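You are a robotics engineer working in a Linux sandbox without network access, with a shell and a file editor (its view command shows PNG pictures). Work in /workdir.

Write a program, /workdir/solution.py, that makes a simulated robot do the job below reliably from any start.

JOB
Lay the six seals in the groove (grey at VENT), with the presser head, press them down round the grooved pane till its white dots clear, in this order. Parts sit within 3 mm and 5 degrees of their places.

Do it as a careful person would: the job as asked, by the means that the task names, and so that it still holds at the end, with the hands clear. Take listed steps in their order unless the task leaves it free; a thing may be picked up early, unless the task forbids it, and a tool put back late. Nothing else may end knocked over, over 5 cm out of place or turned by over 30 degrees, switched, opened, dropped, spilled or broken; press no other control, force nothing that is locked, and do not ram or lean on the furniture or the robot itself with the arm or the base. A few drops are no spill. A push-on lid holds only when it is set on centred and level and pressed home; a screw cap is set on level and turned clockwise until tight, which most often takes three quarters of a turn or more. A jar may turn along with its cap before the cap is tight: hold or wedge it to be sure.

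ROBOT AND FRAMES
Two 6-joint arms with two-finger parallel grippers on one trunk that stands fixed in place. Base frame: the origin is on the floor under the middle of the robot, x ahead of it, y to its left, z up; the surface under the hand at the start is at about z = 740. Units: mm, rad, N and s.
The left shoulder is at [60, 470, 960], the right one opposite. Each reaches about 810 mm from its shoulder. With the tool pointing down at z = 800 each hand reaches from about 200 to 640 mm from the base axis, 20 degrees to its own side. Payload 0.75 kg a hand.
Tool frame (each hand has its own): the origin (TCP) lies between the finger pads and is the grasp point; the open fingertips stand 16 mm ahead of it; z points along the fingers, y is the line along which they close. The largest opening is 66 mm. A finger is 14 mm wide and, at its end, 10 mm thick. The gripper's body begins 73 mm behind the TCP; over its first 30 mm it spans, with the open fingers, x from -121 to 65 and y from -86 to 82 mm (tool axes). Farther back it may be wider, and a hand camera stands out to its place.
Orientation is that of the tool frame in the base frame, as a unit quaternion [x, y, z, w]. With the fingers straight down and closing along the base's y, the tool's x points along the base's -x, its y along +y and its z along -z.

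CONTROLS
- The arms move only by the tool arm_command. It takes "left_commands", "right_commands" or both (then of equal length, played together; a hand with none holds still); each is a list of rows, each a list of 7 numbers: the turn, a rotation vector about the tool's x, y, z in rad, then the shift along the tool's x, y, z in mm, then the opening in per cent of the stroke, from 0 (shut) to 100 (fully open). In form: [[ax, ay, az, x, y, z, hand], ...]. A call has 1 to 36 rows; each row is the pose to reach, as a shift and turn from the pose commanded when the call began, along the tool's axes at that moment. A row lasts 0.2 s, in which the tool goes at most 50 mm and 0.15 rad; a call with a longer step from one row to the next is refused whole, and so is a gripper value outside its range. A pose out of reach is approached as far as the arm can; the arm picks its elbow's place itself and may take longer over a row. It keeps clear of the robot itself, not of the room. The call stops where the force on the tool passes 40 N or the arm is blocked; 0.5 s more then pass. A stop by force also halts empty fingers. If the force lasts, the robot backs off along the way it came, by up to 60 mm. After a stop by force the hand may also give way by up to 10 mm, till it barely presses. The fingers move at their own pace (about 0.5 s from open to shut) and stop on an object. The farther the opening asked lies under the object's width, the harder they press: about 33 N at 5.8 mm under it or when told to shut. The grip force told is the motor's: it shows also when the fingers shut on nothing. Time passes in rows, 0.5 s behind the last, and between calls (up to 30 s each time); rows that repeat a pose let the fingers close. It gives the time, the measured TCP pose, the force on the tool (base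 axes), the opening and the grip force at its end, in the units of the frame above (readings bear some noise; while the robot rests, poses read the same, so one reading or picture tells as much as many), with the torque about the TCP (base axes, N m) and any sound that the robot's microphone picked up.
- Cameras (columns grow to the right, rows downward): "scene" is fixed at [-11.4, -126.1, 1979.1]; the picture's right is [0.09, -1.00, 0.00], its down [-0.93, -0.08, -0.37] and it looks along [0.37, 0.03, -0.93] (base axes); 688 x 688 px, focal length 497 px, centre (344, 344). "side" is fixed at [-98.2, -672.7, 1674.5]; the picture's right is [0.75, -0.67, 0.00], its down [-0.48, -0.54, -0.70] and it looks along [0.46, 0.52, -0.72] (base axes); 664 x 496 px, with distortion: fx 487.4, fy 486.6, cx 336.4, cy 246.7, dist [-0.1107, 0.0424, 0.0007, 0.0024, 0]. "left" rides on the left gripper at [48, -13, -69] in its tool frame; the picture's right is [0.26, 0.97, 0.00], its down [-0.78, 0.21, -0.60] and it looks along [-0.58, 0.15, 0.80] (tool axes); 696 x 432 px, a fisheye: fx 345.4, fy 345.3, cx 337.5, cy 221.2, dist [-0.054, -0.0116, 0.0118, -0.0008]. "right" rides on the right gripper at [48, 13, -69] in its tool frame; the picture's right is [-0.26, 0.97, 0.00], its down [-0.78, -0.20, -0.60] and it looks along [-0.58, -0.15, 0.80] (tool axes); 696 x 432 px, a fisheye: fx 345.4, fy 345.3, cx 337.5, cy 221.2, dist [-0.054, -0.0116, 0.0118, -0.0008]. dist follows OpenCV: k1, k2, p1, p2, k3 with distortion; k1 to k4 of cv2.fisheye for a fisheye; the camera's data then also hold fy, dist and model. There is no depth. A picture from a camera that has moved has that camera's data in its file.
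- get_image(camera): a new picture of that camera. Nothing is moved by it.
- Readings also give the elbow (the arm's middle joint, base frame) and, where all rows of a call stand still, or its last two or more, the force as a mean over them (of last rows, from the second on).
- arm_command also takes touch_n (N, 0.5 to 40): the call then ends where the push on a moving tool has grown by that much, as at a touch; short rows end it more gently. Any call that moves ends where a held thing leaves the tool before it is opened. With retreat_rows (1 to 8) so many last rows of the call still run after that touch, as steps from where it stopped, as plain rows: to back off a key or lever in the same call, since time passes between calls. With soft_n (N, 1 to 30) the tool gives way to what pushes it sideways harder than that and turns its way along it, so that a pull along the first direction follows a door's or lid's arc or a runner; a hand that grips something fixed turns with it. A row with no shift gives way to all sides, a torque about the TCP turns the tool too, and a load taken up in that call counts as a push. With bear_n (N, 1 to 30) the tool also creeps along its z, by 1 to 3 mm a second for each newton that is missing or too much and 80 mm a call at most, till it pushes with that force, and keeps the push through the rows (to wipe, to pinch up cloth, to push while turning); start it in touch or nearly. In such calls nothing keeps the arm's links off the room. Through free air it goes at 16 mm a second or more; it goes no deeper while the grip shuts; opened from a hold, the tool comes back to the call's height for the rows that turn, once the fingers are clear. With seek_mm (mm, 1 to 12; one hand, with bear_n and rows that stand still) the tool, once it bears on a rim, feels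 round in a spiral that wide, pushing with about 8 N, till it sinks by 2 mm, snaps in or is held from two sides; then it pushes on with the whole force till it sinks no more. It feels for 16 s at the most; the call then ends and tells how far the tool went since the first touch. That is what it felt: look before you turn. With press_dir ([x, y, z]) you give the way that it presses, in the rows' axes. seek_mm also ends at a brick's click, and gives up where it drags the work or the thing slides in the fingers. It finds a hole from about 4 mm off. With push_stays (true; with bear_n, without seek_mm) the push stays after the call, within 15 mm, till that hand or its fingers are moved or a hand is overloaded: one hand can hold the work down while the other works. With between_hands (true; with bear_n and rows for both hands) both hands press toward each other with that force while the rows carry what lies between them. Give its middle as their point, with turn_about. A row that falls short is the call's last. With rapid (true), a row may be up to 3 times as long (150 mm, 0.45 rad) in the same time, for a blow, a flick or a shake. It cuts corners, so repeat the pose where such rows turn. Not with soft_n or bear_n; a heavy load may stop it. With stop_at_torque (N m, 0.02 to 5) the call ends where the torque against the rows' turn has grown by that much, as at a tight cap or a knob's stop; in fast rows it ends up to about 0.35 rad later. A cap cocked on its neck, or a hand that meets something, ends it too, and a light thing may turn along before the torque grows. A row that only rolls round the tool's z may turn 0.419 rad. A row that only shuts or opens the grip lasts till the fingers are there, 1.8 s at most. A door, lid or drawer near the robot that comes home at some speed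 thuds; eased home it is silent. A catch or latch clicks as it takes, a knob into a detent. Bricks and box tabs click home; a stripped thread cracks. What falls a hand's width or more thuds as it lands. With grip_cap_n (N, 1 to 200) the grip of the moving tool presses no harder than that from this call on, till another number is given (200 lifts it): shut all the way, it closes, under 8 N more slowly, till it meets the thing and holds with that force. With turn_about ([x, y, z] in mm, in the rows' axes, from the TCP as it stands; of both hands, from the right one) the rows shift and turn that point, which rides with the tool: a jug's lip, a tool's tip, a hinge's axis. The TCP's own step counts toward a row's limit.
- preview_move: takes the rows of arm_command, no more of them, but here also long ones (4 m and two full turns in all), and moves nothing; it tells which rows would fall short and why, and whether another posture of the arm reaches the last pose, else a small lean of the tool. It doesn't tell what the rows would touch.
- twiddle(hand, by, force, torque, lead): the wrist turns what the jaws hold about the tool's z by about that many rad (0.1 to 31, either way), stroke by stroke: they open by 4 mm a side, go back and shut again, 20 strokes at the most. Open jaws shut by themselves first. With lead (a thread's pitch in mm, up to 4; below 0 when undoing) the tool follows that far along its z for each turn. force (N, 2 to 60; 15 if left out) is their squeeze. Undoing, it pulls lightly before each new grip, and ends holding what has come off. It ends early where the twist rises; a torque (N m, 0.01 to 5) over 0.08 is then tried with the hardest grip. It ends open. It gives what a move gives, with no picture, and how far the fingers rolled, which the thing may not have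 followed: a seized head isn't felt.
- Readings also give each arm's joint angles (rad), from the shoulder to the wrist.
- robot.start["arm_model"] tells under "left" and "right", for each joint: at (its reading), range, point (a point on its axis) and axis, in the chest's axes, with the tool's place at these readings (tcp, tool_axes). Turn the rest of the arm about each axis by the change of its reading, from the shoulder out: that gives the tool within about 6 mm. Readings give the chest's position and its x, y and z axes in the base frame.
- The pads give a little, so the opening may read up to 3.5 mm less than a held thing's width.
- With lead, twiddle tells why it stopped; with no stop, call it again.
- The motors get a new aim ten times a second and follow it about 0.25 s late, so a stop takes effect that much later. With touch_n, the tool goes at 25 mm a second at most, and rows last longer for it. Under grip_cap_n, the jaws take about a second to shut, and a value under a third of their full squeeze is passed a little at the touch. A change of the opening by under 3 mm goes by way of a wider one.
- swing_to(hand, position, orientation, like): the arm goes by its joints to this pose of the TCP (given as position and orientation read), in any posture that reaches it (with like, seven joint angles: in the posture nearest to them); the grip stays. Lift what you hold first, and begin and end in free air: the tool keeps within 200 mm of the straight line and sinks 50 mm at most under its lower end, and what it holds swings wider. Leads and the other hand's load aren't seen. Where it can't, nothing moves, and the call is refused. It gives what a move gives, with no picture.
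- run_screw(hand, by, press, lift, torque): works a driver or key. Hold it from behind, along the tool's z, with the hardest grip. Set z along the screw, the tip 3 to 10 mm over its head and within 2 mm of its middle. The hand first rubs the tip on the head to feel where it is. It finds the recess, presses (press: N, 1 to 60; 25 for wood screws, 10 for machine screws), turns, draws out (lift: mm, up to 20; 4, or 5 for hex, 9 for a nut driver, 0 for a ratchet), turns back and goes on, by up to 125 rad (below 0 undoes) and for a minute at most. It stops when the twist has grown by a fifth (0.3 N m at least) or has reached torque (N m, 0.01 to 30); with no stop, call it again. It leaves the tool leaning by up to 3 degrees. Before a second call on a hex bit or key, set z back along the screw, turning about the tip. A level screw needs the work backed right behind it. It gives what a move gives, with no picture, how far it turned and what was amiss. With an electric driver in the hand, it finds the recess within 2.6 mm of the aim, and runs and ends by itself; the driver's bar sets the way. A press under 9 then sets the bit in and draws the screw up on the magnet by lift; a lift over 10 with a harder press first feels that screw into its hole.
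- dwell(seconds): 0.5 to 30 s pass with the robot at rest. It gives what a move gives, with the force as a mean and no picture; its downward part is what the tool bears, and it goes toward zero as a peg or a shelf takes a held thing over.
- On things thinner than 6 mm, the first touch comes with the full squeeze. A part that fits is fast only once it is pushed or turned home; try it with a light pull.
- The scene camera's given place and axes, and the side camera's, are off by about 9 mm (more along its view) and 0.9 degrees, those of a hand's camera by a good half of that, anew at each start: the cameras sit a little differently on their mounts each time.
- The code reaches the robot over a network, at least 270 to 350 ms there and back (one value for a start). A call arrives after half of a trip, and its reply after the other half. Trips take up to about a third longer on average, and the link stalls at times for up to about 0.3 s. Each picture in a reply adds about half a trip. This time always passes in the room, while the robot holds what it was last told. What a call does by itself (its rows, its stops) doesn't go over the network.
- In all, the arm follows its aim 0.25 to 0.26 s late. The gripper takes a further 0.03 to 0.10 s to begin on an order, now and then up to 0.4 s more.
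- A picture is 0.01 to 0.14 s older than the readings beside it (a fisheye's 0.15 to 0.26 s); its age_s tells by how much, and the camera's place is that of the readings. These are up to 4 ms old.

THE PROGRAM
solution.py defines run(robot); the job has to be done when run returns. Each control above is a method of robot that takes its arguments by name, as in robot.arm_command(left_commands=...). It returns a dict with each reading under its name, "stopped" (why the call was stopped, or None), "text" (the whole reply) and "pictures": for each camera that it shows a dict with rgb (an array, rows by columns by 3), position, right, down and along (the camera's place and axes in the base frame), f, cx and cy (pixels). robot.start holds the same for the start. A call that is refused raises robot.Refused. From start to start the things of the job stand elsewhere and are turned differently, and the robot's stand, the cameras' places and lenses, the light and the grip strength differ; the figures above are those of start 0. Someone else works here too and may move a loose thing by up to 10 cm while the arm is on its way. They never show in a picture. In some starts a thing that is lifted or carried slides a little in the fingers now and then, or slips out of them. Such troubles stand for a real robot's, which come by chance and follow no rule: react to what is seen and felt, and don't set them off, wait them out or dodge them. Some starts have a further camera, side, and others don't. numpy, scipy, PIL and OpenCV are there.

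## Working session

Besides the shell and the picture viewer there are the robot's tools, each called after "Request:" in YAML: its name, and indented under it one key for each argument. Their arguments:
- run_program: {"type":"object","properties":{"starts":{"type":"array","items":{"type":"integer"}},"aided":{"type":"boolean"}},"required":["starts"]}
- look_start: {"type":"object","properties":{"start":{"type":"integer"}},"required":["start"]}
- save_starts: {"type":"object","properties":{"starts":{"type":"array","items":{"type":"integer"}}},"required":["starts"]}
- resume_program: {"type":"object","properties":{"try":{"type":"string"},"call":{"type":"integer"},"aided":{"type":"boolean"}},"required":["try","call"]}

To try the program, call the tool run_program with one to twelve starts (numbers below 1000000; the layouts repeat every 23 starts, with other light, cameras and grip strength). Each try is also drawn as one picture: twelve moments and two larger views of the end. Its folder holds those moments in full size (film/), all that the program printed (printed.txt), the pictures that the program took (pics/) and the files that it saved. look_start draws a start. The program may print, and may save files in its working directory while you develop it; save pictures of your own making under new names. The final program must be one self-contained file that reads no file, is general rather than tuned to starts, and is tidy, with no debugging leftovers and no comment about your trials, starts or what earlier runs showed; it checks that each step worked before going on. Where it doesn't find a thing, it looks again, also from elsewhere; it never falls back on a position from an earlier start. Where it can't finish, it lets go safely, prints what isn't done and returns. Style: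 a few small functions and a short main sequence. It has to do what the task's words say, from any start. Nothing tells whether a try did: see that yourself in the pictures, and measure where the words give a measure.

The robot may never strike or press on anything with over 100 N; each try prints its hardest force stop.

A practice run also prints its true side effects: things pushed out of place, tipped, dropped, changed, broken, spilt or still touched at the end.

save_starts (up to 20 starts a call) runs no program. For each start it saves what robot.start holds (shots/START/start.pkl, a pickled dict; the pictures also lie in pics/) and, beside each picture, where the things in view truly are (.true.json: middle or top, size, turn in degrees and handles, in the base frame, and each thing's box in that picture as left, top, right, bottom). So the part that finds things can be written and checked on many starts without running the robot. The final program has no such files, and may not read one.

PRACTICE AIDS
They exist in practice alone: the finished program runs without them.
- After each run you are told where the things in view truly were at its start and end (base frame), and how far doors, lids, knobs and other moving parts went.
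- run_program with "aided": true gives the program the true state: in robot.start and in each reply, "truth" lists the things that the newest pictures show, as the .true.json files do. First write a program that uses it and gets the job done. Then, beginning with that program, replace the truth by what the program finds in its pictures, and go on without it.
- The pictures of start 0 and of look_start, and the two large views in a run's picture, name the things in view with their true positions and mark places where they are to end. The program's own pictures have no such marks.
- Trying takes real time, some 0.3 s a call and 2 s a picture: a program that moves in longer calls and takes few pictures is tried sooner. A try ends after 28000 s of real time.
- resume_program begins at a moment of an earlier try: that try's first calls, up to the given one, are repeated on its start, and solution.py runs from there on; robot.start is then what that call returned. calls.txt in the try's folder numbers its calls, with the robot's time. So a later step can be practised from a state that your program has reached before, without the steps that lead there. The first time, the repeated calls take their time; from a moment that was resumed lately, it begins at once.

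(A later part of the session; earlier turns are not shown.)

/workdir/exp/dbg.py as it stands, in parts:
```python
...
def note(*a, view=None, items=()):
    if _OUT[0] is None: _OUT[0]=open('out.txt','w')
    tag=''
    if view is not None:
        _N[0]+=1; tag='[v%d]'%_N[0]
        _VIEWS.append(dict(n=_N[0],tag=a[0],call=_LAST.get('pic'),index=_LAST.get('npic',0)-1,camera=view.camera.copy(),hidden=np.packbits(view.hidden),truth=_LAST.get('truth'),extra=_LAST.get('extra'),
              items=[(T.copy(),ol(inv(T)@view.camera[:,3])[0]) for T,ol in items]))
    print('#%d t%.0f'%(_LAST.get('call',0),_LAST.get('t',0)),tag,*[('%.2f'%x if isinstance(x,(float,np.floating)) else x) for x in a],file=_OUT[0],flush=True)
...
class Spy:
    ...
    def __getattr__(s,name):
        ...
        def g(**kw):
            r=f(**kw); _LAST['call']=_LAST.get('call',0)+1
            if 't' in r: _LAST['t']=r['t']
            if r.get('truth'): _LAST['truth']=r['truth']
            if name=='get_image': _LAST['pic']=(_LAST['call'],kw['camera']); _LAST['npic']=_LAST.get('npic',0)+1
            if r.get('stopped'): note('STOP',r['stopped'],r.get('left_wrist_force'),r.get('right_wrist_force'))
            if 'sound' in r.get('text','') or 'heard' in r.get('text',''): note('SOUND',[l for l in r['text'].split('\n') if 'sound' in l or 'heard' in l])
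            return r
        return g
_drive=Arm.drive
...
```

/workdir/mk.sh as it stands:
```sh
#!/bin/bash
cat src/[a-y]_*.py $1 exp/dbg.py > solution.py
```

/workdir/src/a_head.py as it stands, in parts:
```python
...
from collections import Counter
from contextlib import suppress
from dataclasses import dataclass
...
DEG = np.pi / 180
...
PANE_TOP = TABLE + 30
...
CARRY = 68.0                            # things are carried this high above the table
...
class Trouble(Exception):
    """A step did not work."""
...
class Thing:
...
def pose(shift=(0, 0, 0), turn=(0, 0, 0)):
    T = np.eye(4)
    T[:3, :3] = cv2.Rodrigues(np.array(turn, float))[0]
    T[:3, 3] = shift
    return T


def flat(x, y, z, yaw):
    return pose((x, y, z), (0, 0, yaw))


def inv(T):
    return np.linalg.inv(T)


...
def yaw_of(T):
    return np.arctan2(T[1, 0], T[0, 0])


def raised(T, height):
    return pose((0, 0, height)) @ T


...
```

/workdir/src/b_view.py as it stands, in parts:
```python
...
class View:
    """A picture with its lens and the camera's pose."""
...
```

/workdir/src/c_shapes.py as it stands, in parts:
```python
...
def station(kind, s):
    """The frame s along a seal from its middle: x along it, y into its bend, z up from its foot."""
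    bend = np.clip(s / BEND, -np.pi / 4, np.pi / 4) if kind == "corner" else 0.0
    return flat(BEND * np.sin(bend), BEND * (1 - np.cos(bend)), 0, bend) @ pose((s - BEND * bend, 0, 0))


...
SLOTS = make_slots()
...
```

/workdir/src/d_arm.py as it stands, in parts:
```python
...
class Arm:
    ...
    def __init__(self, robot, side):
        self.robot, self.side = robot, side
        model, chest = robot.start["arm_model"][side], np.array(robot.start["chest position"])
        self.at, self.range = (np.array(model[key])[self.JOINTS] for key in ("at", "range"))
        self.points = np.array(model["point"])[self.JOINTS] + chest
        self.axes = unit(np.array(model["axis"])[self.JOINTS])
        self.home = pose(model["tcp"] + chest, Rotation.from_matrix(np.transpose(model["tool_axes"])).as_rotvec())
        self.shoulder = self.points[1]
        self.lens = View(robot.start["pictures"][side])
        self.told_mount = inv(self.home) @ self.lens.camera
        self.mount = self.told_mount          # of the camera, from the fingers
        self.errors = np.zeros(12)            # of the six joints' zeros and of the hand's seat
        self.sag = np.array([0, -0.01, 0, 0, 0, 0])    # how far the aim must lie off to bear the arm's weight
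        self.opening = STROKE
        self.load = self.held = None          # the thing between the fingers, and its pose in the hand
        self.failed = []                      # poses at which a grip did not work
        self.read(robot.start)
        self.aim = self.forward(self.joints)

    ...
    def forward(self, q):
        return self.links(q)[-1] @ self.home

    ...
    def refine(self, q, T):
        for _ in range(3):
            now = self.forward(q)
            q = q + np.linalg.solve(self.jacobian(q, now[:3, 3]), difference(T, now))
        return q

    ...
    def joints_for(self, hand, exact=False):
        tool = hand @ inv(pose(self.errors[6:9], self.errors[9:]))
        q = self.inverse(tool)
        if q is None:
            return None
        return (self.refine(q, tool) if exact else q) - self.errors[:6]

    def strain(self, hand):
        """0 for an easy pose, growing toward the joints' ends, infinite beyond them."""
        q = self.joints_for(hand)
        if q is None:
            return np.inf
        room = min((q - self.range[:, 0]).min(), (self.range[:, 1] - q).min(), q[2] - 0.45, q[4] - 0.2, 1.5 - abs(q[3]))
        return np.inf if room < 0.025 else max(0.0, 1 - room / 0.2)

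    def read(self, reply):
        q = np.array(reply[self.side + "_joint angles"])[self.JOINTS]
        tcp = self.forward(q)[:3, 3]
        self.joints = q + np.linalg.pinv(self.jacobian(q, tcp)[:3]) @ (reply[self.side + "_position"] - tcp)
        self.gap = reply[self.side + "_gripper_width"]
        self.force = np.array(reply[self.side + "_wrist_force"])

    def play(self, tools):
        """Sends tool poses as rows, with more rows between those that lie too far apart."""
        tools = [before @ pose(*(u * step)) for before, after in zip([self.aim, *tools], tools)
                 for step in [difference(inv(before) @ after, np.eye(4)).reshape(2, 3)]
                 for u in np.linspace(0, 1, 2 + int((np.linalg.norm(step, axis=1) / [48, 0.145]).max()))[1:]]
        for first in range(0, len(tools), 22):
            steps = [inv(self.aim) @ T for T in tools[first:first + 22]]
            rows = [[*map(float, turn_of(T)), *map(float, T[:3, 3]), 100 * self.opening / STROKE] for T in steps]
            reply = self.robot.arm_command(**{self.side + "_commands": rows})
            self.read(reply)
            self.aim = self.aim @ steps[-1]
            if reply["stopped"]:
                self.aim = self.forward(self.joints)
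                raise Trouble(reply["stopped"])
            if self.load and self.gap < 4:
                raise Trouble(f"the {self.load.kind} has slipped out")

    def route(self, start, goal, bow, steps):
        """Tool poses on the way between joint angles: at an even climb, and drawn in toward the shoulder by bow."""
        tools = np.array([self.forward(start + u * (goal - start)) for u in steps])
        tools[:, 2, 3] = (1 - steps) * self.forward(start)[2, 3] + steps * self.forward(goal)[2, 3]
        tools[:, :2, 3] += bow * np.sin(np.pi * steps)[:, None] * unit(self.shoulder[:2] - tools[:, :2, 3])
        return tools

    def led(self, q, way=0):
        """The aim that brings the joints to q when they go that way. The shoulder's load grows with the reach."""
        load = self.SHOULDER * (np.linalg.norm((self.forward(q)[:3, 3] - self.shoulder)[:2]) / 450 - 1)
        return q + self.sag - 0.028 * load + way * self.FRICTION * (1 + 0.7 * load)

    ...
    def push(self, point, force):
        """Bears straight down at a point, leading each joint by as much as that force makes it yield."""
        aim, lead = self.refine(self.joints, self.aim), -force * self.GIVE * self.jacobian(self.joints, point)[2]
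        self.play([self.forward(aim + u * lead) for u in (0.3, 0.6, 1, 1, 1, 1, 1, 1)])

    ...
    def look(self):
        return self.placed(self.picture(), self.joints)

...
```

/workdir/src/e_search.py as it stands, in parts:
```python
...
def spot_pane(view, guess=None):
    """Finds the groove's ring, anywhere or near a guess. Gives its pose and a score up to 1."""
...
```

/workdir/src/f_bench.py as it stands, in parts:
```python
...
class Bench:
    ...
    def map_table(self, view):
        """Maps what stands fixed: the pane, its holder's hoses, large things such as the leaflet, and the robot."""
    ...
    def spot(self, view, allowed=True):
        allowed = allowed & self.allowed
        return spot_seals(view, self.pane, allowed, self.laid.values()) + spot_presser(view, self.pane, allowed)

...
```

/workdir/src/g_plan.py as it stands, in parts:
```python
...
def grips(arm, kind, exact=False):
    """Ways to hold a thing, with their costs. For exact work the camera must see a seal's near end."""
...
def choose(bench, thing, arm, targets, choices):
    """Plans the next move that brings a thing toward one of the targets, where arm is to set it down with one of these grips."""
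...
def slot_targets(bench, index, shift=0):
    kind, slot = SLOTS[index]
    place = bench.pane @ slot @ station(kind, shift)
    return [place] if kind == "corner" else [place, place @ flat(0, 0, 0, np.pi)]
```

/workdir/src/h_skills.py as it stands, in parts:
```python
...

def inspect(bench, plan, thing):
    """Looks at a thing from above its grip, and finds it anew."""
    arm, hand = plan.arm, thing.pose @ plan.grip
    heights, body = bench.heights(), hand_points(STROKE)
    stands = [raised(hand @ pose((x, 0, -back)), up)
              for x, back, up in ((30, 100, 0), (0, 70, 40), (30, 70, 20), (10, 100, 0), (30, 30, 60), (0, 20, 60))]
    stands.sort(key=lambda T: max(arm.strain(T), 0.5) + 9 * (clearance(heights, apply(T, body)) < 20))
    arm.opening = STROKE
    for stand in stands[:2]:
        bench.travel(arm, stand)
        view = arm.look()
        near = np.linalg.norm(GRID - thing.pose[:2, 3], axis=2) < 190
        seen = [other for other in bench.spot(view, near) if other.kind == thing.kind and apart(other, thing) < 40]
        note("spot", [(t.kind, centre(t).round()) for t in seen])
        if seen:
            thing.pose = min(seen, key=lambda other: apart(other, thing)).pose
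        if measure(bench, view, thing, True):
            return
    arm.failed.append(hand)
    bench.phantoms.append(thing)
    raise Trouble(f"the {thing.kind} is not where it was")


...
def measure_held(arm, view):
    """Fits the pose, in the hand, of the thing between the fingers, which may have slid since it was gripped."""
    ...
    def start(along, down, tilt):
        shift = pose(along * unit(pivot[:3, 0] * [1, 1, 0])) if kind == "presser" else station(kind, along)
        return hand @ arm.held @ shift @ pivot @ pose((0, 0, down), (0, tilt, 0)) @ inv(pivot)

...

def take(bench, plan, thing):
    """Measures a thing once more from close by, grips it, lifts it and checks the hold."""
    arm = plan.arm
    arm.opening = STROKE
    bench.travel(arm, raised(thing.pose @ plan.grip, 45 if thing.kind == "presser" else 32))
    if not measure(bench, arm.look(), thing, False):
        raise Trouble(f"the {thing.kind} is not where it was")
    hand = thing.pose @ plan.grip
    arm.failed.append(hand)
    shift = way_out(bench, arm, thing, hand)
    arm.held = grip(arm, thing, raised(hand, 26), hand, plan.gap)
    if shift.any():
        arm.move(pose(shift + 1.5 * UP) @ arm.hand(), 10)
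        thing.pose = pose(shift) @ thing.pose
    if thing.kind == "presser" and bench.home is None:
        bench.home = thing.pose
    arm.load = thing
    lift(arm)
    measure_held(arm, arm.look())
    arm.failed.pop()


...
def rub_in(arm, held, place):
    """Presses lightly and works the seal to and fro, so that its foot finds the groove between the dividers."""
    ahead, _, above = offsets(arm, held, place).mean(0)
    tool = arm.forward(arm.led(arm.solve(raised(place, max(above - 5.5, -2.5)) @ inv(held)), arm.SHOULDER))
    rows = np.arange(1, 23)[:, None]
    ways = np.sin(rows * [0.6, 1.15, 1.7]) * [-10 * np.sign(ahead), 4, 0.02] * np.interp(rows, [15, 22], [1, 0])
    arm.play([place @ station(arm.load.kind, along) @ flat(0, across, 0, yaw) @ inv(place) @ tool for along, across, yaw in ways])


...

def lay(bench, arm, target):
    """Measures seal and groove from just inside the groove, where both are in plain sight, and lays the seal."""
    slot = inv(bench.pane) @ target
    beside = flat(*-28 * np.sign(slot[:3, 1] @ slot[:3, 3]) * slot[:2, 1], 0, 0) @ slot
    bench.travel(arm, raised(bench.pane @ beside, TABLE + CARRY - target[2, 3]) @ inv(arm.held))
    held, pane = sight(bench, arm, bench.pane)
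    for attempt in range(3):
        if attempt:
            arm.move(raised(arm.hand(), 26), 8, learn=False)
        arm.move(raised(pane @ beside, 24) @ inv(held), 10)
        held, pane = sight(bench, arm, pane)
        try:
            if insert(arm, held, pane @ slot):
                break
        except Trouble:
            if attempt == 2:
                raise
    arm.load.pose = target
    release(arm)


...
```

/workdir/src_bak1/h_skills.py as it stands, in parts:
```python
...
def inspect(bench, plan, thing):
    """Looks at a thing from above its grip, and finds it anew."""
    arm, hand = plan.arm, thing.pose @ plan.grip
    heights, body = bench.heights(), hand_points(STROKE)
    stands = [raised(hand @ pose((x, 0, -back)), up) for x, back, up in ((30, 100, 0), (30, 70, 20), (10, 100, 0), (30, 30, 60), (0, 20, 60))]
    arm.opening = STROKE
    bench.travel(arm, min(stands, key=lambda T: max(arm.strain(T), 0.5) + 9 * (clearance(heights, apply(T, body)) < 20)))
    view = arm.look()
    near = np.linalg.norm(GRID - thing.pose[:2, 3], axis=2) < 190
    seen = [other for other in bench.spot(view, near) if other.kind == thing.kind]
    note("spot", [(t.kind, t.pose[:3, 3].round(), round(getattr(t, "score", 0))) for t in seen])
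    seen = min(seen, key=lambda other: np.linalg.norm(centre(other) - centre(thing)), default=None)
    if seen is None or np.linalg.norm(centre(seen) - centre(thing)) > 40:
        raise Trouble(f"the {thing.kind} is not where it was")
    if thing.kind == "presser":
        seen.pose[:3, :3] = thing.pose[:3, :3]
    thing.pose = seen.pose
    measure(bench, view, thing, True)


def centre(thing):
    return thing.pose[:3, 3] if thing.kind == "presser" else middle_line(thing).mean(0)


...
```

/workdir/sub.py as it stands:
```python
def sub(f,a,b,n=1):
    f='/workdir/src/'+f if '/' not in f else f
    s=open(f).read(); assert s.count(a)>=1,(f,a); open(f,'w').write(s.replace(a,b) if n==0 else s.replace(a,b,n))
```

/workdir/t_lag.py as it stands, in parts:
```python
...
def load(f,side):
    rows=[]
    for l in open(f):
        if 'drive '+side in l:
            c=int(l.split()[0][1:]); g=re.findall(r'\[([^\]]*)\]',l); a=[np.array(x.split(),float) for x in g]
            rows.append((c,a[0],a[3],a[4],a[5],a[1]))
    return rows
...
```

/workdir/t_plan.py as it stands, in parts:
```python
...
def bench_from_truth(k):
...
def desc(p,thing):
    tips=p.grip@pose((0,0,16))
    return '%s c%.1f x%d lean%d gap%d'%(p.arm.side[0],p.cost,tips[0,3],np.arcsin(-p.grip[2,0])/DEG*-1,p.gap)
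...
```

```bash
cd /workdir; ls runs | head -30; python3 - <<'E'
import pickle,glob,re,collections
c=collections.Counter()
for f in glob.glob('runs/*/log.pkl')[:40]:
    try: L=pickle.load(open(f,'rb'))
    except Exception as e: continue
    for e in L:
        r=e.get('reply')
        if r and 'text' in r:
            for l in r['text'].split('\n'):
                c[re.sub(r'-?\d+\.?\d*','N',l)[:200]]+=1
for k,v in c.most_common(60): print(v,k)
E
grep -n "TROUBLE" runs/035_start64/out.txt | head -5; grep -n -B6 -m1 "beyond the" runs/035_start64/out.txt | cut -c1-220
```

```text
004_start1
005_start11
005_start14
005_start16
006_start14
007_start1
007_start10
007_start11
007_start14
007_start2
007_start3
007_start4
007_start5
007_start6
007_start7
007_start8
007_start9
008_start1
008_start14
009_start14
010_start14
011_start14
012_start14
013_start0
013_start14
014_start0
015_start0
016_start0
017_start0
018_start24
44 t: N
44 left_position: [N, N, N]
44 left_orientation: [N, N, N, N]
44 left_wrist_force: [N, N, N]
44 left_torque: [N, N, N]
44 left_gripper_width: N
44 left_finger_force: N
44 left_joint angles: [N, N, N, N, N, N, N]
44 left_elbow: [N, N, N]
44 right_position: [N, N, N]
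44 right_orientation: [N, N, N, N]
44 right_wrist_force: [N, N, N]
44 right_torque: [N, N, N]
44 right_gripper_width: N
44 right_finger_force: N
44 right_joint angles: [N, N, N, N, N, N, N]
44 right_elbow: [N, N, N]
44 chest position: [N, N, N]
44 chest axes: [[N, N, N], [N, N, N], [N, N, N]]
44 taken
41 left joints allow a turn about the tool's z of: [N, N]
3 right joints allow a turn about the tool's z of: [N, N]
1 stops so far: N, the hardest at N N
131:#101 t202  TROUBLE the corner is not where it was
175:#138 t271  TROUBLE a pose is beyond the left arm's reach
179:#140 t276  TROUBLE a pose is beyond the left arm's reach
182:#141 t276  TROUBLE a pose is beyond the left arm's reach
185:#142 t276  TROUBLE a pose is beyond the left arm's reach
169-#135 t261     drive l [304. 377. 836.] bow 0.00 err [ 0.3  0.9 -0.4] [-0.1 -0.1  0. ] way [   0 -163  -32  -67  186   90] dq [-5  1  2  3 -3 -8] lag [  0 -19  -5 -17   6  18] F [ 1 -2 -8] w 24.50
170-#137 t271     drive l [355. 318. 854.] bow 0 err [2.9 2.6 1.6] [ 0.4 -0.4  0.2] way [ 390  379 -578 -492  590 4910] dq [ -6   0  -5 -10   4   3] lag [ 3  8  1 -4 -1  7] F [-8  7  2] w 66.10
171-#138 t271 [v40] pane 1.00 60 [-1.57  0.51 -0.41  0.    0.01  0.  ]
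172-#138 t271  SHADE 2 0.03 0.29
173-#138 t271 [v41] SEATED 2 0.48 [0.48 0.24 0.05] TRUE [321.0, 374.0, 774.0] yaw 45.0 tilt 0 z [766.0, 781.0]
174-#138 t271  === SLOT 3
175:#138 t271  TROUBLE a pose is beyond the left arm's reach
```

```bash
cd /workdir; python3 - <<'E'
s=open('exp/dbg.py').read()
s=s.replace("            return r\n        return g","""            odd=[l for l in r.get('text','').split('\\n') if l.strip() and not l.startswith(('t:','left_','right_','chest','taken','left joints allow','right joints allow','stops so far'))]
            if odd and name!='get_image': note('ODD',odd,{k:v for k,v in r.items() if not k.startswith(('left_','right_','chest','truth','text','pictures'))})
            return r
        return g""")
open('exp/dbg.py','w').write(s)
E
./mk.sh exp/none.py; sed -n 1,12p runs/035_start72/printed.txt
```

```text
Trouble in seal_pane: the fingers missed the corner
Trouble in seal_pane: the left arm is held back
Trouble in seal_pane: the left hand does not get to its place
Trouble in seal_pane: stopped in row 5 (left hand): the force on the tool passed its limit at 40 N (the readings are from after the stop); the commanded pose is now the measured one
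Trouble in seal_pane: the corner can't be drawn out from under the pane
Trouble in seal_pane: the presser has slid in the fingers
```

Request:
run_program:
  starts: [72]
  aided: true

```text
start 72: the program ran to its end; ended at 1068 s after 509 calls; force stops 0; side effects: none; picture: runs/036_start72/film.png
truly, at the start (base frame, mm): corner seal middle [573.0, 12.0, 748.0], turned 154.0 degrees; corner seal middle [537.0, 403.0, 748.0], turned -30.0 degrees; corner seal middle [328.0, 356.0, 748.0], turned 20.0 degrees; corner seal middle [383.0, -59.0, 748.0], turned -158.0 degrees; straight seal middle [376.0, -176.0, 748.0], turned 9.0 degrees; vent seal middle [387.0, 489.0, 748.0], turned 119.0 degrees; presser head middle [663.0, -163.0, 769.0], turned 118.0 degrees; grooved pane middle [449.0, 189.0, 766.0], turned -90.0 degrees
truly, at the end (base frame, mm): corner seal middle [390.0, 302.0, 774.0], turned 45.0 degrees; corner seal middle [507.0, 302.0, 774.0], turned -46.0 degrees; corner seal middle [507.0, 76.0, 774.0], turned -135.0 degrees; corner seal middle [391.0, 76.0, 774.0], turned 135.0 degrees; straight seal middle [539.0, 190.0, 774.0], turned 90.0 degrees; vent seal middle [359.0, 189.0, 774.0], turned -90.0 degrees; presser head middle [664.0, -162.0, 769.0], turned 116.0 degrees; grooved pane middle [449.0, 189.0, 766.0], turned -90.0 degrees
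Trouble in seal_pane: the presser has slid in the fingers
Trouble in seal_pane: the presser has slid in the fingers
```

```bash
cd /workdir; grep -c ODD runs/036_start72/out.txt; grep ODD runs/036_start72/out.txt | cut -c1-400 | head; diff <(cut -c1-150 runs/035_start72/out.txt | head -120) <(cut -c1-150 runs/036_start72/out.txt | head -120) | head -20; grep -n "OFF" runs/036_start72/out.txt | head
```

```text
0
2,50c2,46
< #4 t14     drive r [ 228. -705.  983.] bow 0 err [-0.2  2.2 -6.8] [ 1.5 -0.7  0.2] way [-1728  -591   699     2  -118  -774] dq [-13   9  15  25  -9 -
< #7 t24     drive l [484. 133. 881.] bow 0 err [ 1.5 -2.1  9.5] [-0.  -1.1  0.3] way [ 2002  1145 -1377   132   417 -2504] dq [  5  -9 -17  -8   9  12]
< #9 t28     drive l [476. 336. 873.] bow 0 err [ 0. -1.  1.] [-0.1 -0.1 -0.4] way [-392 -437  840   39 -403   56] dq [ 2 -1 -2  1  2 -4] lag [ -1 -37  
< #11 t33     drive l [423. 264. 882.] bow 0 err [-0.5  0.3  2. ] [-0.  -0.5  0.1] way [ 287 -184  256 -183 -266 2448] dq [  2 -10   8  -5  -6   6] lag 
< #13 t38     drive l [417.  35. 872.] bow 0 err [ 1.  -1.1  0.4] [ 0.3 -0.4  0.1] way [  448   643 -1089  -231   565  2014] dq [  2  13 -26  -8  14   2
< #15 t42     drive l [444. 182. 880.] bow 0 err [-2.5  1.3  0.9] [-0.1  0.  -0.2] way [-327 -453  786  244 -447  722] dq [  1 -10  15   1  -5  -3] lag 
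< #18 t50     drive l [115. 752. 979.] bow 0 err [ -0.3  -2.5 -10.7] [-1.3 -0.2  0.2] way [-2022  -716   595    -2   123 -2734] dq [ -4  16  21   8 -15 
< #18 t50  fingers 0.97 [ 3.85  1.33 -3.71 -0.    0.    0.01]
< #18 t50  fingers 0.91 [ 3.85  1.32 -3.64 -0.    0.    0.01]
< #18 t50  fingers 0.95 [ 3.85  1.32 -3.7  -0.    0.    0.01]
< #18 t50  fingers 0.98 [ 3.85  1.31 -3.66 -0.    0.    0.01]
< #18 t50  fingers 1.00 [ 3.85  1.29 -3.71 -0.    0.    0.01]
< #18 t50 [v1] pane 0.96 208 [-1.59 -2.26  2.68  0.02  0.01 -0.02]
< #18 t50  solve [0.07] [445.18 185.99] [ 0.2   0.1  -0.12  0.6  -0.9  -1.47] [0. 0. 0. 0. 0. 0.]
< #18 t50 [v2] pane 0.98 348 [-1.4  -2.39  0.37 -0.   -0.    0.  ]
< #18 t50  solve [0.88 0.9 ] [448.42 188.14] [ 0.02 -0.09  0.28  0.35 -1.03 -2.65] [0. 0. 0. 0. 0. 0.]
< #18 t50 [v3] pane 1.00 298 [ 2.25 -1.62 -0.84 -0.    0.    0.  ]
< #18 t50  solve [0.45 0.41 0.39] [450.12 188.52] [ 0.06 -0.16  0.34  0.28 -1.03 -2.58] [0. 0. 0. 0. 0. 0.]
< #18 t50 [v4] pane 0.97 314 [ 3.52  3.47  0.1   0.    0.   -0.04]
74:#56 t125  OFF 1.10 [[-0.4, -0.8, 0.6], [-0.8, -0.2, 0.3], [-0.6, 0.5, 0.2]] [ 3. -0.  5.]
109:#86 t182  OFF 1.10 [[-0.6, 0.1, 1.6], [-0.4, 0.3, 1.0], [-0.1, 0.4, 0.6]] [-1. -1.  4.]
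110:#87 t188  OFF 2.20 [[-0.4, 0.6, -1.8], [-0.3, -0.1, -1.6], [-0.5, -0.7, -1.4]] [-3.  3.  3.]
150:#120 t244  OFF 1.10 [[-0.1, 0.4, -0.5], [0.2, 0.3, -0.6], [0.3, -0.0, -0.7]] [-4.  3.  6.]
205:#172 t351  OFF 1.10 [[-0.8, -0.4, -0.5], [-0.8, 0.4, -0.8], [-0.3, 1.0, -0.9]] [ 3. -2.  4.]
258:#220 t450  OFF 1.10 [[-1.0, -1.6, 2.2], [-1.0, -1.5, 1.7], [-1.0, -1.3, 1.1]] [ 5. -4.  7.]
259:#221 t455  OFF 2.20 [[0.8, 0.0, -1.5], [0.8, -0.2, -1.4], [0.8, -0.4, -1.3]] [ 7. -4.  7.]
292:#248 t505  OFF 1.10 [[0.7, 0.6, 5.4], [0.7, 0.5, 5.5], [0.7, 0.5, 5.6]] [-2.  1. 21.]
293:#249 t510  OFF 2.20 [[1.5, 0.6, 3.5], [1.5, 1.0, 3.6], [1.5, 1.3, 3.7]] [ 5. -5. 16.]
307:#261 t526  OFF 1.10 [[1.0, 1.0, 5.2], [1.0, 1.0, 5.7], [1.0, 1.0, 6.2]] [ 2. -3. 22.]
```

```bash
cd /workdir; cat > solution.py <<'E'
import numpy as np
def run(robot):
    print(robot.start['text'])
    print({k:v for k,v in robot.start.items() if k not in ('text','pictures','arm_model','truth')})
    r=robot.arm_command(left_commands=[[0,0,0,0,0,0,0]]*3)
    print(r['text'])
E
```

```text
(no output)
```

Request:
resume_program:
  try: "runs/035_start72"
  call: 88
  aided: true

```text
start 72: the program ran to its end; ended at 183 s after 1 calls; force stops 0; side effects: seal corner2 is still touched; picture: runs/037_start72/film.png
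truly, at the start (base frame, mm): corner seal middle [573.0, 12.0, 748.0], turned 154.0 degrees; corner seal middle [537.0, 403.0, 748.0], turned -30.0 degrees; corner seal middle [328.0, 356.0, 748.0], turned 20.0 degrees; corner seal middle [383.0, -59.0, 748.0], turned -158.0 degrees; straight seal middle [376.0, -176.0, 748.0], turned 9.0 degrees; vent seal middle [387.0, 489.0, 748.0], turned 119.0 degrees; presser head middle [663.0, -163.0, 769.0], turned 118.0 degrees; grooved pane middle [449.0, 189.0, 766.0], turned -90.0 degrees
truly, at the end (base frame, mm): corner seal middle [573.0, 12.0, 748.0], turned 154.0 degrees; corner seal middle [508.0, 302.0, 775.0], turned -46.0 degrees; corner seal middle [507.0, 76.0, 776.0], turned -133.0 degrees; corner seal middle [383.0, -59.0, 748.0], turned -158.0 degrees; straight seal middle [376.0, -176.0, 748.0], turned 9.0 degrees; vent seal middle [387.0, 489.0, 748.0], turned 119.0 degrees; presser head middle [663.0, -163.0, 769.0], turned 118.0 degrees; grooved pane middle [449.0, 189.0, 766.0], turned -90.0 degrees; seal leaflet middle [797.0, 189.0, 873.0], turned -90.0 degrees
s far as the arm can: row 4 (row 4: joint 2 at its end (1 is at the shoulder); short by 5.0 mm and 0.017 rad)
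right_position: [222.6, -704.9, 985.0]
right_orientation: [0.464, 0.886, 0.019, 0.004]
right_wrist_force: [0.1, -0.2, 0.4]
right_torque: [0.0, -0.04, -0.01]
right_gripper_width: 66.1
right_finger_force: 0.0
right_joint angles: [-0.99, -0.199, 0.0, 2.044, 0.038, 1.309, -0.037]
right_elbow: [60.9, -469.8, 1266.4]
left joints allow a turn about the tool's z of: [4.538, -1.396]
chest position: [-0.3, -0.4, 959.9]
chest axes: [[1.0, 0.0, 0.0002], [0.0, 1.0, 0.0], [-0.0002, 0.0, 1.0]]
{'stopped': None, 't': 181.6, 'left_position': [499.7, 52.1, 791.2], 'left_orientation': [-0.287, 0.943, 0.06, 0.159], 'left_wrist_force': [-20.3, 20.2, 6.0], 'left_torque': [-0.11, -0.13, -0.49], 'left_gripper_width': 11.9, 'left_finger_force': 32.7, 'left_joint angles': [0.869, 1.208, 0.0, 0.469, -0.342, 1.457, 1.499], 'left_elbow': [255.4, 241.7, 1009.8], 'left hand out of reach, approached as far as the arm can': 'row 4 (row 4: joint 2 at its end (1 is at the shoulder); short by 5.0 mm and 0.017 rad)', 'right_position': [222.6, -704.9, 985.0], 'right_orientation': [0.464, 0.886, 0.019, 0.004], 'right_wrist_force': [0.1, -0.2, 0.4], 'right_torque': [0.0, -0.04, -0.01], 'right_gripper_width': 66.1, 'right_finger_force': 0.0, 'right_joint angles': [-0.99, -0.199, 0.0, 2.044, 0.038, 1.309, -0.037], 'right_elbow': [60.9, -469.8, 1266.4], "left joints allow a turn about the tool's z of": [4.538, -1.396], 'chest position': [-0.3, -0.4, 959.9], 'chest axes': [[1.0, 0.0, 0.0002], [0.0, 1.0, 0.0], [-0.0002, 0.0, 1.0]]}
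t: 183.0
left_position: [499.9, 52.1, 791.3]
left_orientation: [-0.289, 0.942, 0.059, 0.158]
left_wrist_force: [-18.8, 17.5, 6.6]
left_mean force: [-19.71, 18.29, 6.3]
left_torque: [-0.13, -0.13, -0.44]
left_gripper_width: 11.9
left_finger_force: 33.6
left_joint angles: [0.869, 1.208, 0.0, 0.468, -0.34, 1.457, 1.499]
left_elbow: [253.8, 238.5, 1013.2]
right_position: [222.6, -704.9, 985.0]
right_orientation: [0.464, 0.886, 0.019, 0.004]
right_wrist_force: [0.5, -1.1, -1.2]
right_mean force: [0.25, -0.46, -0.24]
right_torque: [0.01, 0.0, -0.01]
right_gripper_width: 66.1
right_finger_force: 0.1
right_joint angles: [-0.99, -0.199, 0.0, 2.044, 0.038, 1.309, -0.037]
right_elbow: [58.6, -468.7, 1265.8]
left joints allow a turn about the tool's z of: [4.538, -1.396]
chest position: [-0.3, -0.4, 959.9]
chest axes: [[1.0, 0.0, 0.0002], [0.0, 1.0, 0.0], [-0.0002, 0.0, 1.0]]
```

```bash
cd /workdir; cat > solution.py <<'E'
import numpy as np
def run(robot):
    s=robot.start
    print(s['arm_model']['left']['range'])
    def p(r): print(r['t'],r['left_position'],r['left_orientation'],r['left_joint angles'],r['left_wrist_force'],r['stopped'],[k for k in r if 'reach' in k])
    p(s)
    s=robot.arm_command(left_commands=[[0,0,0,0,0,-z,0] for z in (10,20,30,30,30)]); p(s)
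    r=robot.swing_to(hand='left',position=s['left_position'],orientation=s['left_orientation'],like=s['left_joint angles']); p(r)
    print(r['text'][:100], [k for k in r if not k.startswith(('left_','right_'))])
    r=robot.arm_command(left_commands=[[0,0,0,0,0,0,0]]*3); p(r)
    r=robot.swing_to(hand='left',position=s['left_position'],orientation=s['left_orientation'],like=s['left_joint angles']); p(r)
E
```

```text
(no output)
```

Request:
resume_program:
  try: "runs/035_start72"
  call: 88
  aided: true

```text
start 72: the program ran to its end; ended at 187 s after 4 calls; force stops 0; side effects: seal corner2 is still touched; picture: runs/038_start72/film.png
truly, at the start (base frame, mm): corner seal middle [573.0, 12.0, 748.0], turned 154.0 degrees; corner seal middle [537.0, 403.0, 748.0], turned -30.0 degrees; corner seal middle [328.0, 356.0, 748.0], turned 20.0 degrees; corner seal middle [383.0, -59.0, 748.0], turned -158.0 degrees; straight seal middle [376.0, -176.0, 748.0], turned 9.0 degrees; vent seal middle [387.0, 489.0, 748.0], turned 119.0 degrees; presser head middle [663.0, -163.0, 769.0], turned 118.0 degrees; grooved pane middle [449.0, 189.0, 766.0], turned -90.0 degrees
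truly, at the end (base frame, mm): corner seal middle [573.0, 12.0, 748.0], turned 154.0 degrees; corner seal middle [508.0, 302.0, 775.0], turned -46.0 degrees; corner seal middle [501.0, 83.0, 779.0], turned -128.0 degrees; corner seal middle [383.0, -59.0, 748.0], turned -158.0 degrees; straight seal middle [376.0, -176.0, 748.0], turned 9.0 degrees; vent seal middle [387.0, 489.0, 748.0], turned 119.0 degrees; presser head middle [663.0, -163.0, 769.0], turned 118.0 degrees; grooved pane middle [449.0, 189.0, 766.0], turned -90.0 degrees; seal leaflet middle [797.0, 189.0, 873.0], turned -90.0 degrees
[[-3.05433, 3.05433], [-1.81514, 1.22173], [0.0, 0.0], [0.03491, 3.10669], [-3.05433, 3.05433], [-1.8326, 2.19911], [-3.05433, 3.05433]]
181.6 [499.7, 52.1, 791.2] [-0.287, 0.943, 0.06, 0.159] [0.869, 1.208, 0.0, 0.469, -0.342, 1.457, 1.499] [-20.3, 20.2, 6.0] None ['left hand out of reach, approached as far as the arm can']
183.4 [497.2, 56.2, 801.4] [-0.302, 0.938, 0.072, 0.154] [0.869, 1.215, 0.0, 0.422, -0.34, 1.524, 1.511] [-9.7, 11.1, -2.1] None []
184.6 [495.9, 57.7, 795.8] [-0.302, 0.938, 0.077, 0.151] [0.869, 1.223, 0.0, 0.421, -0.34, 1.527, 1.51] [3.7, -4.0, 3.3] None []
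t: 184.6
left_position: [495.9, 57.7, 795.8]
left_orientation: [-0.302, 0.938, 0.077, 0.151]
left_wr ['stopped', 'text', 't', 'chest position', 'chest axes', 'truth', 'pictures']
186.0 [495.6, 57.8, 795.1] [-0.302, 0.938, 0.078, 0.151] [0.869, 1.223, 0.0, 0.422, -0.34, 1.527, 1.51] [2.6, -4.5, 3.2] None []
187.1 [495.6, 57.8, 794.8] [-0.301, 0.938, 0.077, 0.151] [0.869, 1.223, 0.0, 0.424, -0.34, 1.527, 1.51] [2.5, -3.3, 4.3] None []
```

```bash
cd /workdir; cp -r src src_bak6; python3 - <<'E'
from sub import sub
sub('a_head.py','from contextlib import suppress','from contextlib import contextmanager, suppress')
sub('d_arm.py','''        self.failed = []                      # poses at which a grip did not work
''','''        self.failed = []                      # poses at which something did not work
''')
sub('d_arm.py','''    def read(self, reply):
''','''    def bounded(self, q):
        return np.clip(q, self.range[:, 0] + 0.004, self.range[:, 1] - 0.004)

    @contextmanager
    def trying(self, hand):
        """Remembers a pose if the work at it fails, so that another one is preferred next time."""
        self.failed.append(hand)
        yield
        self.failed.pop()

    def read(self, reply):
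''')
sub('d_arm.py','''            if reply["stopped"]:
                self.aim = self.forward(self.joints)
                raise Trouble(reply["stopped"])
''','''            if reply["stopped"]:
                self.aim = self.forward(self.joints)
                raise Trouble(reply["stopped"])
            if "out of reach" in reply["text"]:
                self.stay(reply)
                raise Trouble(f"a move of the {self.side} arm fell short")
''')
sub('d_arm.py','''    def route(self, start''','''    def stay(self, reply):
        """Makes the read pose the commanded one, which is unknown after a move has fallen short."""
        self.aim = self.forward(self.joints)
        position, orientation, joints = (reply[f"{self.side}_{key}"] for key in ("position", "orientation", "joint angles"))
        self.read(self.robot.swing_to(hand=self.side, position=position, orientation=orientation, like=joints))

    def route(self, start''')
sub('d_arm.py','return q + self.sag - 0.028 * load + way * self.FRICTION * (1 + 0.7 * load)','return self.bounded(q + self.sag - 0.028 * load + way * self.FRICTION * (1 + 0.7 * load))')
sub('d_arm.py','self.forward(aim + u * lead)','self.forward(self.bounded(aim + u * lead))')
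sub('h_skills.py','''    arm.play([place @ station(arm.load.kind, along) @ flat(0, across, 0, yaw) @ inv(place) @ tool for along, across, yaw in ways])
''','''    tools = [place @ station(arm.load.kind, along) @ flat(0, across, 0, yaw) @ inv(place) @ tool for along, across, yaw in ways]
    arm.play([arm.forward(arm.bounded(arm.refine(arm.joints, T))) for T in tools])
''')
sub('h_skills.py','''    stands = [raised(hand @ pose((x, 0, -back)), up)
              for x, back, up in ((30, 100, 0), (0, 70, 40), (30, 70, 20), (10, 100, 0), (30, 30, 60), (0, 20, 60))]
''','''    stands = [raised(hand @ pose((x, 0, -back)), up) for x, back, up in
              ((30, 100, 0), (0, 70, 40), (30, 70, 20), (10, 100, 0), (30, 30, 60), (0, 20, 60), (0, 0, CARRY))]
''')
sub('h_skills.py','''    arm.failed.append(hand)
    bench.phantoms.append(thing)
''','''    bench.phantoms.append(thing)
''')
sub('h_skills.py','''    arm.failed.append(hand)
    shift = way_out''','''    shift = way_out''')
sub('h_skills.py','''    measure_held(arm, arm.look())
    arm.failed.pop()
''','''    measure_held(arm, arm.look())
''')
sub('h_skills.py','''            inspect(bench, plan, thing)
''','''            with plan.arm.trying(thing.pose @ plan.grip):
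                inspect(bench, plan, thing)
''')
sub('h_skills.py','''        take(bench, plan, thing)
''','''        with plan.arm.trying(thing.pose @ plan.grip):
            take(bench, plan, thing)
''')
sub('j_check.py','''        lay(bench, arm, target)
''','''        with arm.trying(target @ inv(arm.held)):
            lay(bench, arm, target)
''')
E
cat > t_64.py <<'E'
from t_plan import *
b=bench_from_truth(64%23)
print(b.pane[:3,3],[(t.kind,centre(t).round()) for t in b.things])
E
python3 t_64.py; grep -n "survey" runs/035_start64/out.txt | tail -2 | cut -c1-400; grep -n "solve" runs/035_start64/out.txt | tail -1
```

```text
[378. 260. 770.] [('corner', array([463.,  55., 740.])), ('corner', array([521., 534., 740.])), ('corner', array([391., 479., 740.])), ('corner', array([324.,  21., 740.])), ('straight', array([ 354., -138.,  740.])), ('vent', array([247., 610., 740.])), ('presser', array([626., -73., 740.]))]
201:#148 t276  survey [('corner', [465.0, 57.0, 740.0]), ('vent', [249.0, 609.0, 740.0]), ('straight', [351.0, -135.0, 740.0]), ('presser', [627.0, -75.0, 740.0])] {}
204:#149 t276  survey [('corner', [465.0, 57.0, 740.0]), ('vent', [249.0, 609.0, 740.0]), ('straight', [351.0, -135.0, 740.0]), ('presser', [627.0, -75.0, 740.0])] {}
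46:#32 t84  solve [0.89 1.08 0.98 0.83 2.   1.28 0.53 0.52 1.05 0.78] [379.35 260.15] [-2.86 -0.26 -0.09  6.57  0.47 -0.37] [-0.2  -0.18  0.48  0.91 -1.8  -3.19]
```

```bash
cd /workdir; cat > t_64.py <<'E'
from t_plan import *
b=bench_from_truth(64%23)
b.arms[0].errors[:6]=np.array([-2.86,-0.26,-0.09,6.57,0.47,-0.37])*DEG
b.arms[1].errors[:6]=np.array([-0.2,-0.18,0.48,0.91,-1.8,-3.19])*DEG
t=b.things[0]; b.things=[t]+b.things[4:]
arm=b.arms[0]
p=choose(b,t,arm,slot_targets(b,3),grips(arm,'corner',True))
print(desc(p,t),p.target[:3,3])
hand=t.pose@p.grip
for x,back,up in ((0,0,0),(30, 100, 0), (0, 70, 40), (30, 70, 20), (10, 100, 0), (30, 30, 60), (0, 20, 60), (0, 0, CARRY)):
    T=raised(hand @ pose((x, 0, -back)), up); print(x,back,up,p.arm.strain(T),p.arm.joints_for(T))
E
python3 t_64.py
```

```text
l c0.0 x0 lean0 gap36 [308.5 135.5 766. ]
0 0 0 0.08694926342686338 [ 0.83  1.04  0.88 -0.11  1.22 -2.48]
30 100 0 inf [ 0.8   1.12  0.37 -0.11  1.64 -2.51]
0 70 40 0.0 [ 0.83  0.91  0.76 -0.11  1.47 -2.48]
30 70 20 inf [ 0.8   1.11  0.43 -0.11  1.6  -2.51]
10 100 0 0.0 [ 0.82  0.96  0.69 -0.11  1.49 -2.49]
30 30 60 inf [ 0.8   1.11  0.43 -0.11  1.6  -2.51]
0 20 60 0.0 [ 0.83  0.93  0.82 -0.11  1.39 -2.48]
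0 0 68.0 0.0 [ 0.83  0.94  0.84 -0.11  1.36 -2.48]
```

```bash
cd /workdir; python3 - <<'E'
s=open('exp/dbg.py').read()
s=s.replace("    tag=''\n","    tag=''\n    if a[0]=='TROUBLE': a=(*a,[f.name for f in traceback.extract_tb(a[1].__traceback__)][1:])\n")
open('exp/dbg.py','w').write(s)
E
cat > t_64.py <<'E'
from t_plan import *
b=bench_from_truth(64%23)
b.arms[0].errors[:6]=np.array([-2.86,-0.26,-0.09,6.57,0.47,-0.37])*DEG
b.arms[1].errors[:6]=np.array([-0.2,-0.18,0.48,0.91,-1.8,-3.19])*DEG
t=b.things[0]; b.things=[t]+b.things[4:]
arm=b.arms[0]
for i in range(3): b.laid[i]=Thing('corner',b.pane@SLOTS[i][1])
P0=t.pose
rng=np.random.default_rng(0)
for k in range(12):
  t.pose=P0@flat(*rng.normal(0,4,2),0,rng.normal(0,0.1))
  p=choose(b,t,arm,slot_targets(b,3),grips(arm,'corner',True))
  hand=t.pose@p.grip
  print(desc(p,t),p.target[:3,3],np.array([p.arm.strain(raised(hand @ pose((x, 0, -back)), up)) for x,back,up in ((0,0,0),(30, 100, 0), (0, 70, 40), (30, 70, 20), (10, 100, 0), (30, 30, 60), (0, 20, 60), (0, 0, CARRY))]))
E
python3 t_64.py; grep -n "survey" runs/035_start64/out.txt | cut -c1-400 | head -4; sed -n 132,168p runs/035_start64/out.txt | grep -v drive | cut -c1-200
```

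```text
l c0.0 x0 lean0 gap36 [308.5 135.5 766. ] [0.07  inf 0.   0.87 0.   0.87 0.   0.  ]
l c0.0 x0 lean0 gap36 [308.5 135.5 766. ] [0.05  inf 0.   0.83 0.   0.83 0.   0.  ]
l c0.0 x0 lean0 gap36 [308.5 135.5 766. ] [0.04  inf 0.    inf 0.    inf 0.   0.  ]
l c0.0 x3 lean0 gap36 [308.5 135.5 766. ] [0.07  inf 0.    inf 0.    inf 0.   0.  ]
l c0.1 x3 lean0 gap36 [308.5 135.5 766. ] [0.17  inf 0.    inf 0.08  inf 0.   0.  ]
l c0.0 x0 lean0 gap36 [308.5 135.5 766. ] [0.11  inf 0.    inf 0.    inf 0.   0.  ]
l c0.0 x0 lean0 gap36 [308.5 135.5 766. ] [0.12  inf 0.    inf 0.    inf 0.   0.  ]
l c0.0 x-3 lean0 gap36 [308.5 135.5 766. ] [0.02  inf 0.   0.81 0.   0.81 0.   0.  ]
l c0.0 x0 lean0 gap36 [308.5 135.5 766. ] [0.02  inf 0.    inf 0.    inf 0.   0.  ]
l c0.0 x0 lean0 gap36 [308.5 135.5 766. ] [0.13  inf 0.    inf 0.    inf 0.   0.  ]
l c0.0 x3 lean0 gap36 [308.5 135.5 766. ] [0.08  inf 0.    inf 0.    inf 0.   0.  ]
l c0.0 x0 lean0 gap36 [308.5 135.5 766. ] [0.06  inf 0.   0.87 0.   0.87 0.   0.  ]
47:#34 t84  survey [('corner', [394.0, 477.0, 740.0]), ('corner', [465.0, 57.0, 740.0]), ('corner', [320.0, 24.0, 740.0]), ('corner', [523.0, 536.0, 740.0]), ('vent', [249.0, 609.0, 740.0]), ('straight', [351.0, -135.0, 740.0]), ('presser', [627.0, -75.0, 740.0])] {}
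135:#106 t213  survey [('corner', [465.0, 57.0, 740.0]), ('corner', [492.0, 455.0, 740.0]), ('vent', [249.0, 609.0, 740.0]), ('straight', [351.0, -135.0, 740.0]), ('presser', [627.0, -75.0, 740.0])] {}
177:#140 t276  survey [('corner', [465.0, 57.0, 740.0]), ('vent', [249.0, 609.0, 740.0]), ('straight', [351.0, -135.0, 740.0]), ('presser', [627.0, -75.0, 740.0])] {}
180:#141 t276  survey [('corner', [465.0, 57.0, 740.0]), ('vent', [249.0, 609.0, 740.0]), ('straight', [351.0, -135.0, 740.0]), ('presser', [627.0, -75.0, 740.0])] {}
#106 t213  survey [('corner', [465.0, 57.0, 740.0]), ('corner', [492.0, 455.0, 740.0]), ('vent', [249.0, 609.0, 740.0]), ('straight', [351.0, -135.0, 740.0]), ('presser', [627.0, -75.0, 740.0])] {}
#106 t213  === SLOT 2
#108 t219  spot [('corner', array([495., 455., 740.]))]
#108 t219 [v33] measure corner 1.00 110 [-1.06  1.11  1.   -0.   -0.    0.03] [494.03 456.88 741.02] TRUE [496.0, 458.0, 748.0] yaw 133.0 tilt 0 z [740.0, 755.0]
#108 t219  PLAN corner left 0.61 [ 9.  0. 23.] lean 12.00 36.00 [309. 384. 766.]
#110 t222 [v34] measure corner 1.00 73 [-0.09  1.16  0.12  0.   -0.    0.  ] [493.92 458.06 741.17] TRUE [496.0, 458.0, 748.0] yaw 133.0 tilt 0 z [740.0, 755.0]
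#116 t231  gripped 11.70 [-1.06 -2.29  1.09]
#118 t233 [v35] held 1.00 54 [-0.67 -0.33  0.7   0.11 -0.02  1.01]
#120 t238 [v36] held 1.00 54 [ 1.65 -0.36 -0.85  0.7   0.4   2.5 ]
#120 t238 [v37] pane 0.93 82 [ 1.11 -0.52  0.   -0.    0.    0.  ]
#122 t240 [v38] held 0.98 53 [ 1.53 -0.39 -0.84  0.71  0.46  2.41]
#122 t240 [v39] pane 0.84 75 [ 0.31 -0.38  0.49 -0.   -0.   -0.  ]
#131 t251  OFF 1.10 [[-1.7, -0.8, 2.8], [-1.6, 1.1, 2.3], [-0.2, 2.4, 1.3]] [-5.  4. 18.]
#132 t256  OFF 2.20 [[-1.3, -1.2, -3.6], [-2.1, -0.5, -3.4], [-2.0, 0.6, -3.6]] [6. 3. 9.]
```

```bash
cd /workdir; ls runs/035_start64/pics | tail -8; cat > t_64.py <<'E'
from t_plan import *
run='runs/035_start64'
fs=sorted(glob.glob(run+'/pics/*scene.json'),key=lambda x:int(os.path.basename(x).split('_')[0]))
def pic(f):
    p=json.load(open(f)); p['rgb']=cv2.imread(f[:-5]+'.png')[:,:,::-1].copy(); return p
b=bench_from_truth(64%23)
b.arms[0].errors[:6]=np.array([-2.86,-0.26,-0.09,6.57,0.47,-0.37])*DEG
b.arms[1].errors[:6]=np.array([-0.2,-0.18,0.48,0.91,-1.8,-3.19])*DEG
b.pane=flat(379.35,260.15,PANE_TOP,0)
v=View(pic(fs[2])); v.camera[:2,3]+=b.pane[:2,3]-spot_pane(v,b.pane)[0][:2,3]; b.map_table(v)
for i in range(3): b.laid[i]=Thing('corner',b.pane@SLOTS[i][1])
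v=View(pic(fs[-1])); v.camera[:2,3]+=b.pane[:2,3]-spot_pane(v,b.pane)[0][:2,3]
b.things=b.spot(v); print([(t.kind,centre(t).round(),yaw_of(t.pose)/DEG) for t in b.things])
t=b.things[0]; arm=b.arms[0]
p=choose(b,t,arm,slot_targets(b,3),grips(arm,'corner',True))
hand=t.pose@p.grip
print(desc(p,t),p.target[:3,3])
for x,back,up in ((0,0,0),(30, 100, 0), (0, 70, 40), (30, 70, 20), (10, 100, 0), (30, 30, 60), (0, 20, 60), (0, 0, CARRY)):
    T=raised(hand @ pose((x, 0, -back)), up); print(x,back,up,p.arm.strain(T),p.arm.joints_for(T),p.arm.joints_for(T,True))
E
python3 t_64.py
```

```text
176_scene.json
176_scene.png
177_scene.json
177_scene.png
178_scene.json
178_scene.png
179_scene.json
179_scene.png
[('corner', array([465.,  57., 740.]), np.float64(168.0)), ('vent', array([249., 609., 740.]), np.float64(64.0)), ('straight', array([ 351., -135.,  740.]), np.float64(116.00000000000001)), ('presser', array([627., -75., 740.]), np.float64(0.0))]
l c0.0 x0 lean0 gap36 [309.85 135.65 766.  ]
0 0 0 0.1111001503681277 [ 0.83  1.04  0.87 -0.11  1.23 -2.57] [ 0.83  1.04  0.87 -0.12  1.22 -2.57]
30 100 0 inf None None
0 70 40 0.0 [ 0.83  0.91  0.75 -0.11  1.48 -2.57] [ 0.83  0.91  0.75 -0.12  1.47 -2.57]
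30 70 20 inf [ 0.8   1.16  0.34 -0.11  1.64 -2.6 ] [ 0.8   1.16  0.34 -0.12  1.64 -2.6 ]
10 100 0 0.0 [ 0.82  0.97  0.67 -0.11  1.5  -2.58] [ 0.82  0.97  0.67 -0.12  1.5  -2.58]
30 30 60 inf [ 0.8   1.16  0.34 -0.11  1.64 -2.6 ] [ 0.8   1.16  0.34 -0.12  1.64 -2.6 ]
0 20 60 0.0 [ 0.83  0.93  0.81 -0.11  1.4  -2.57] [ 0.83  0.93  0.81 -0.12  1.39 -2.57]
0 0 68.0 0.0 [ 0.83  0.95  0.83 -0.11  1.37 -2.57] [ 0.83  0.95  0.83 -0.12  1.36 -2.57]
```

```bash
cd /workdir; sed -n 174,183p runs/035_start64/out.txt | cut -c1-220; diff <(cat src_bak6/[a-y]_*.py) runs/035_start64/solution.py | head -20; sed -n 136,145p runs/035_start64/calls.txt
```

```text
#138 t271  === SLOT 3
#138 t271  TROUBLE a pose is beyond the left arm's reach
#139 t276     drive l [102. 754. 985.] bow 0 err [ 0.3 -3.  -5.4] [-1.3 -0.5  0.3] way [-2023  -607   218   216   -90 -2786] dq [-5 10  9 12  3 -3] lag [  0 -32   0 -14  -9   5] F [ 3 12  2] w 66.10
#140 t276  survey [('corner', [465.0, 57.0, 740.0]), ('vent', [249.0, 609.0, 740.0]), ('straight', [351.0, -135.0, 740.0]), ('presser', [627.0, -75.0, 740.0])] {}
#140 t276  === SLOT 3
#140 t276  TROUBLE a pose is beyond the left arm's reach
#141 t276  survey [('corner', [465.0, 57.0, 740.0]), ('vent', [249.0, 609.0, 740.0]), ('straight', [351.0, -135.0, 740.0]), ('presser', [627.0, -75.0, 740.0])] {}
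#141 t276  === SLOT 3
#141 t276  TROUBLE a pose is beyond the left arm's reach
#142 t276  survey [('corner', [465.0, 57.0, 740.0]), ('vent', [249.0, 609.0, 740.0]), ('straight', [351.0, -135.0, 740.0]), ('presser', [627.0, -75.0, 740.0])] {}
1602a1603,1649
> import pickle, time, traceback
> np.set_printoptions(precision=2, suppress=True, linewidth=220)
> _OUT=[None]; _N=[0]; _LAST={}; _VIEWS=[]
> def note(*a, view=None, items=()):
>     if _OUT[0] is None: _OUT[0]=open('out.txt','w')
>     tag=''
>     if view is not None:
>         _N[0]+=1; tag='[v%d]'%_N[0]
>         _VIEWS.append(dict(n=_N[0],tag=a[0],call=_LAST.get('pic'),index=_LAST.get('npic',0)-1,camera=view.camera.copy(),hidden=np.packbits(view.hidden),truth=_LAST.get('truth'),extra=_LAST.get('extra'),
>               items=[(T.copy(),ol(inv(T)@view.camera[:,3])[0]) for T,ol in items]))
>     print('#%d t%.0f'%(_LAST.get('call',0),_LAST.get('t',0)),tag,*[('%.2f'%x if isinstance(x,(float,np.floating)) else x) for x in a],file=_OUT[0],flush=True)
> def true(kind,near):
>     tr=[t for t in _LAST.get('truth') or [] if t['name'].startswith(kind)]
>     if not tr: return ''
>     t=min(tr,key=lambda t:np.linalg.norm(np.array(t['centre'][:2])-near[:2,3]))
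>     return 'TRUE %s yaw %s tilt %s z %s'%(t['centre'],t['yaw'],t['tilt'],t['foot_top_z'])
> class Spy:
>     def __init__(s,r): s._r=r; s.start=r.start; s.Refused=r.Refused
>     def __getattr__(s,name):
136 266.4 s arm_command
137 270.6 s arm_command
138 270.9 s get_image
139 276.2 s arm_command
140 276.6 s get_image
141 277.9 s get_image
142 279.4 s get_image
143 280.9 s get_image
144 282.3 s get_image
145 283.8 s get_image
```

```bash
cd /workdir; ./mk.sh exp/none.py; python3 -c "import ast;ast.parse(open('solution.py').read())"
```

```text
(no output)
```

Request:
save_starts:
  starts: [64]

```text
shots/64: start.pkl, pics/000_scene.true.json, pics/000_right.true.json, pics/000_left.true.json, pics/000_side.true.json
```

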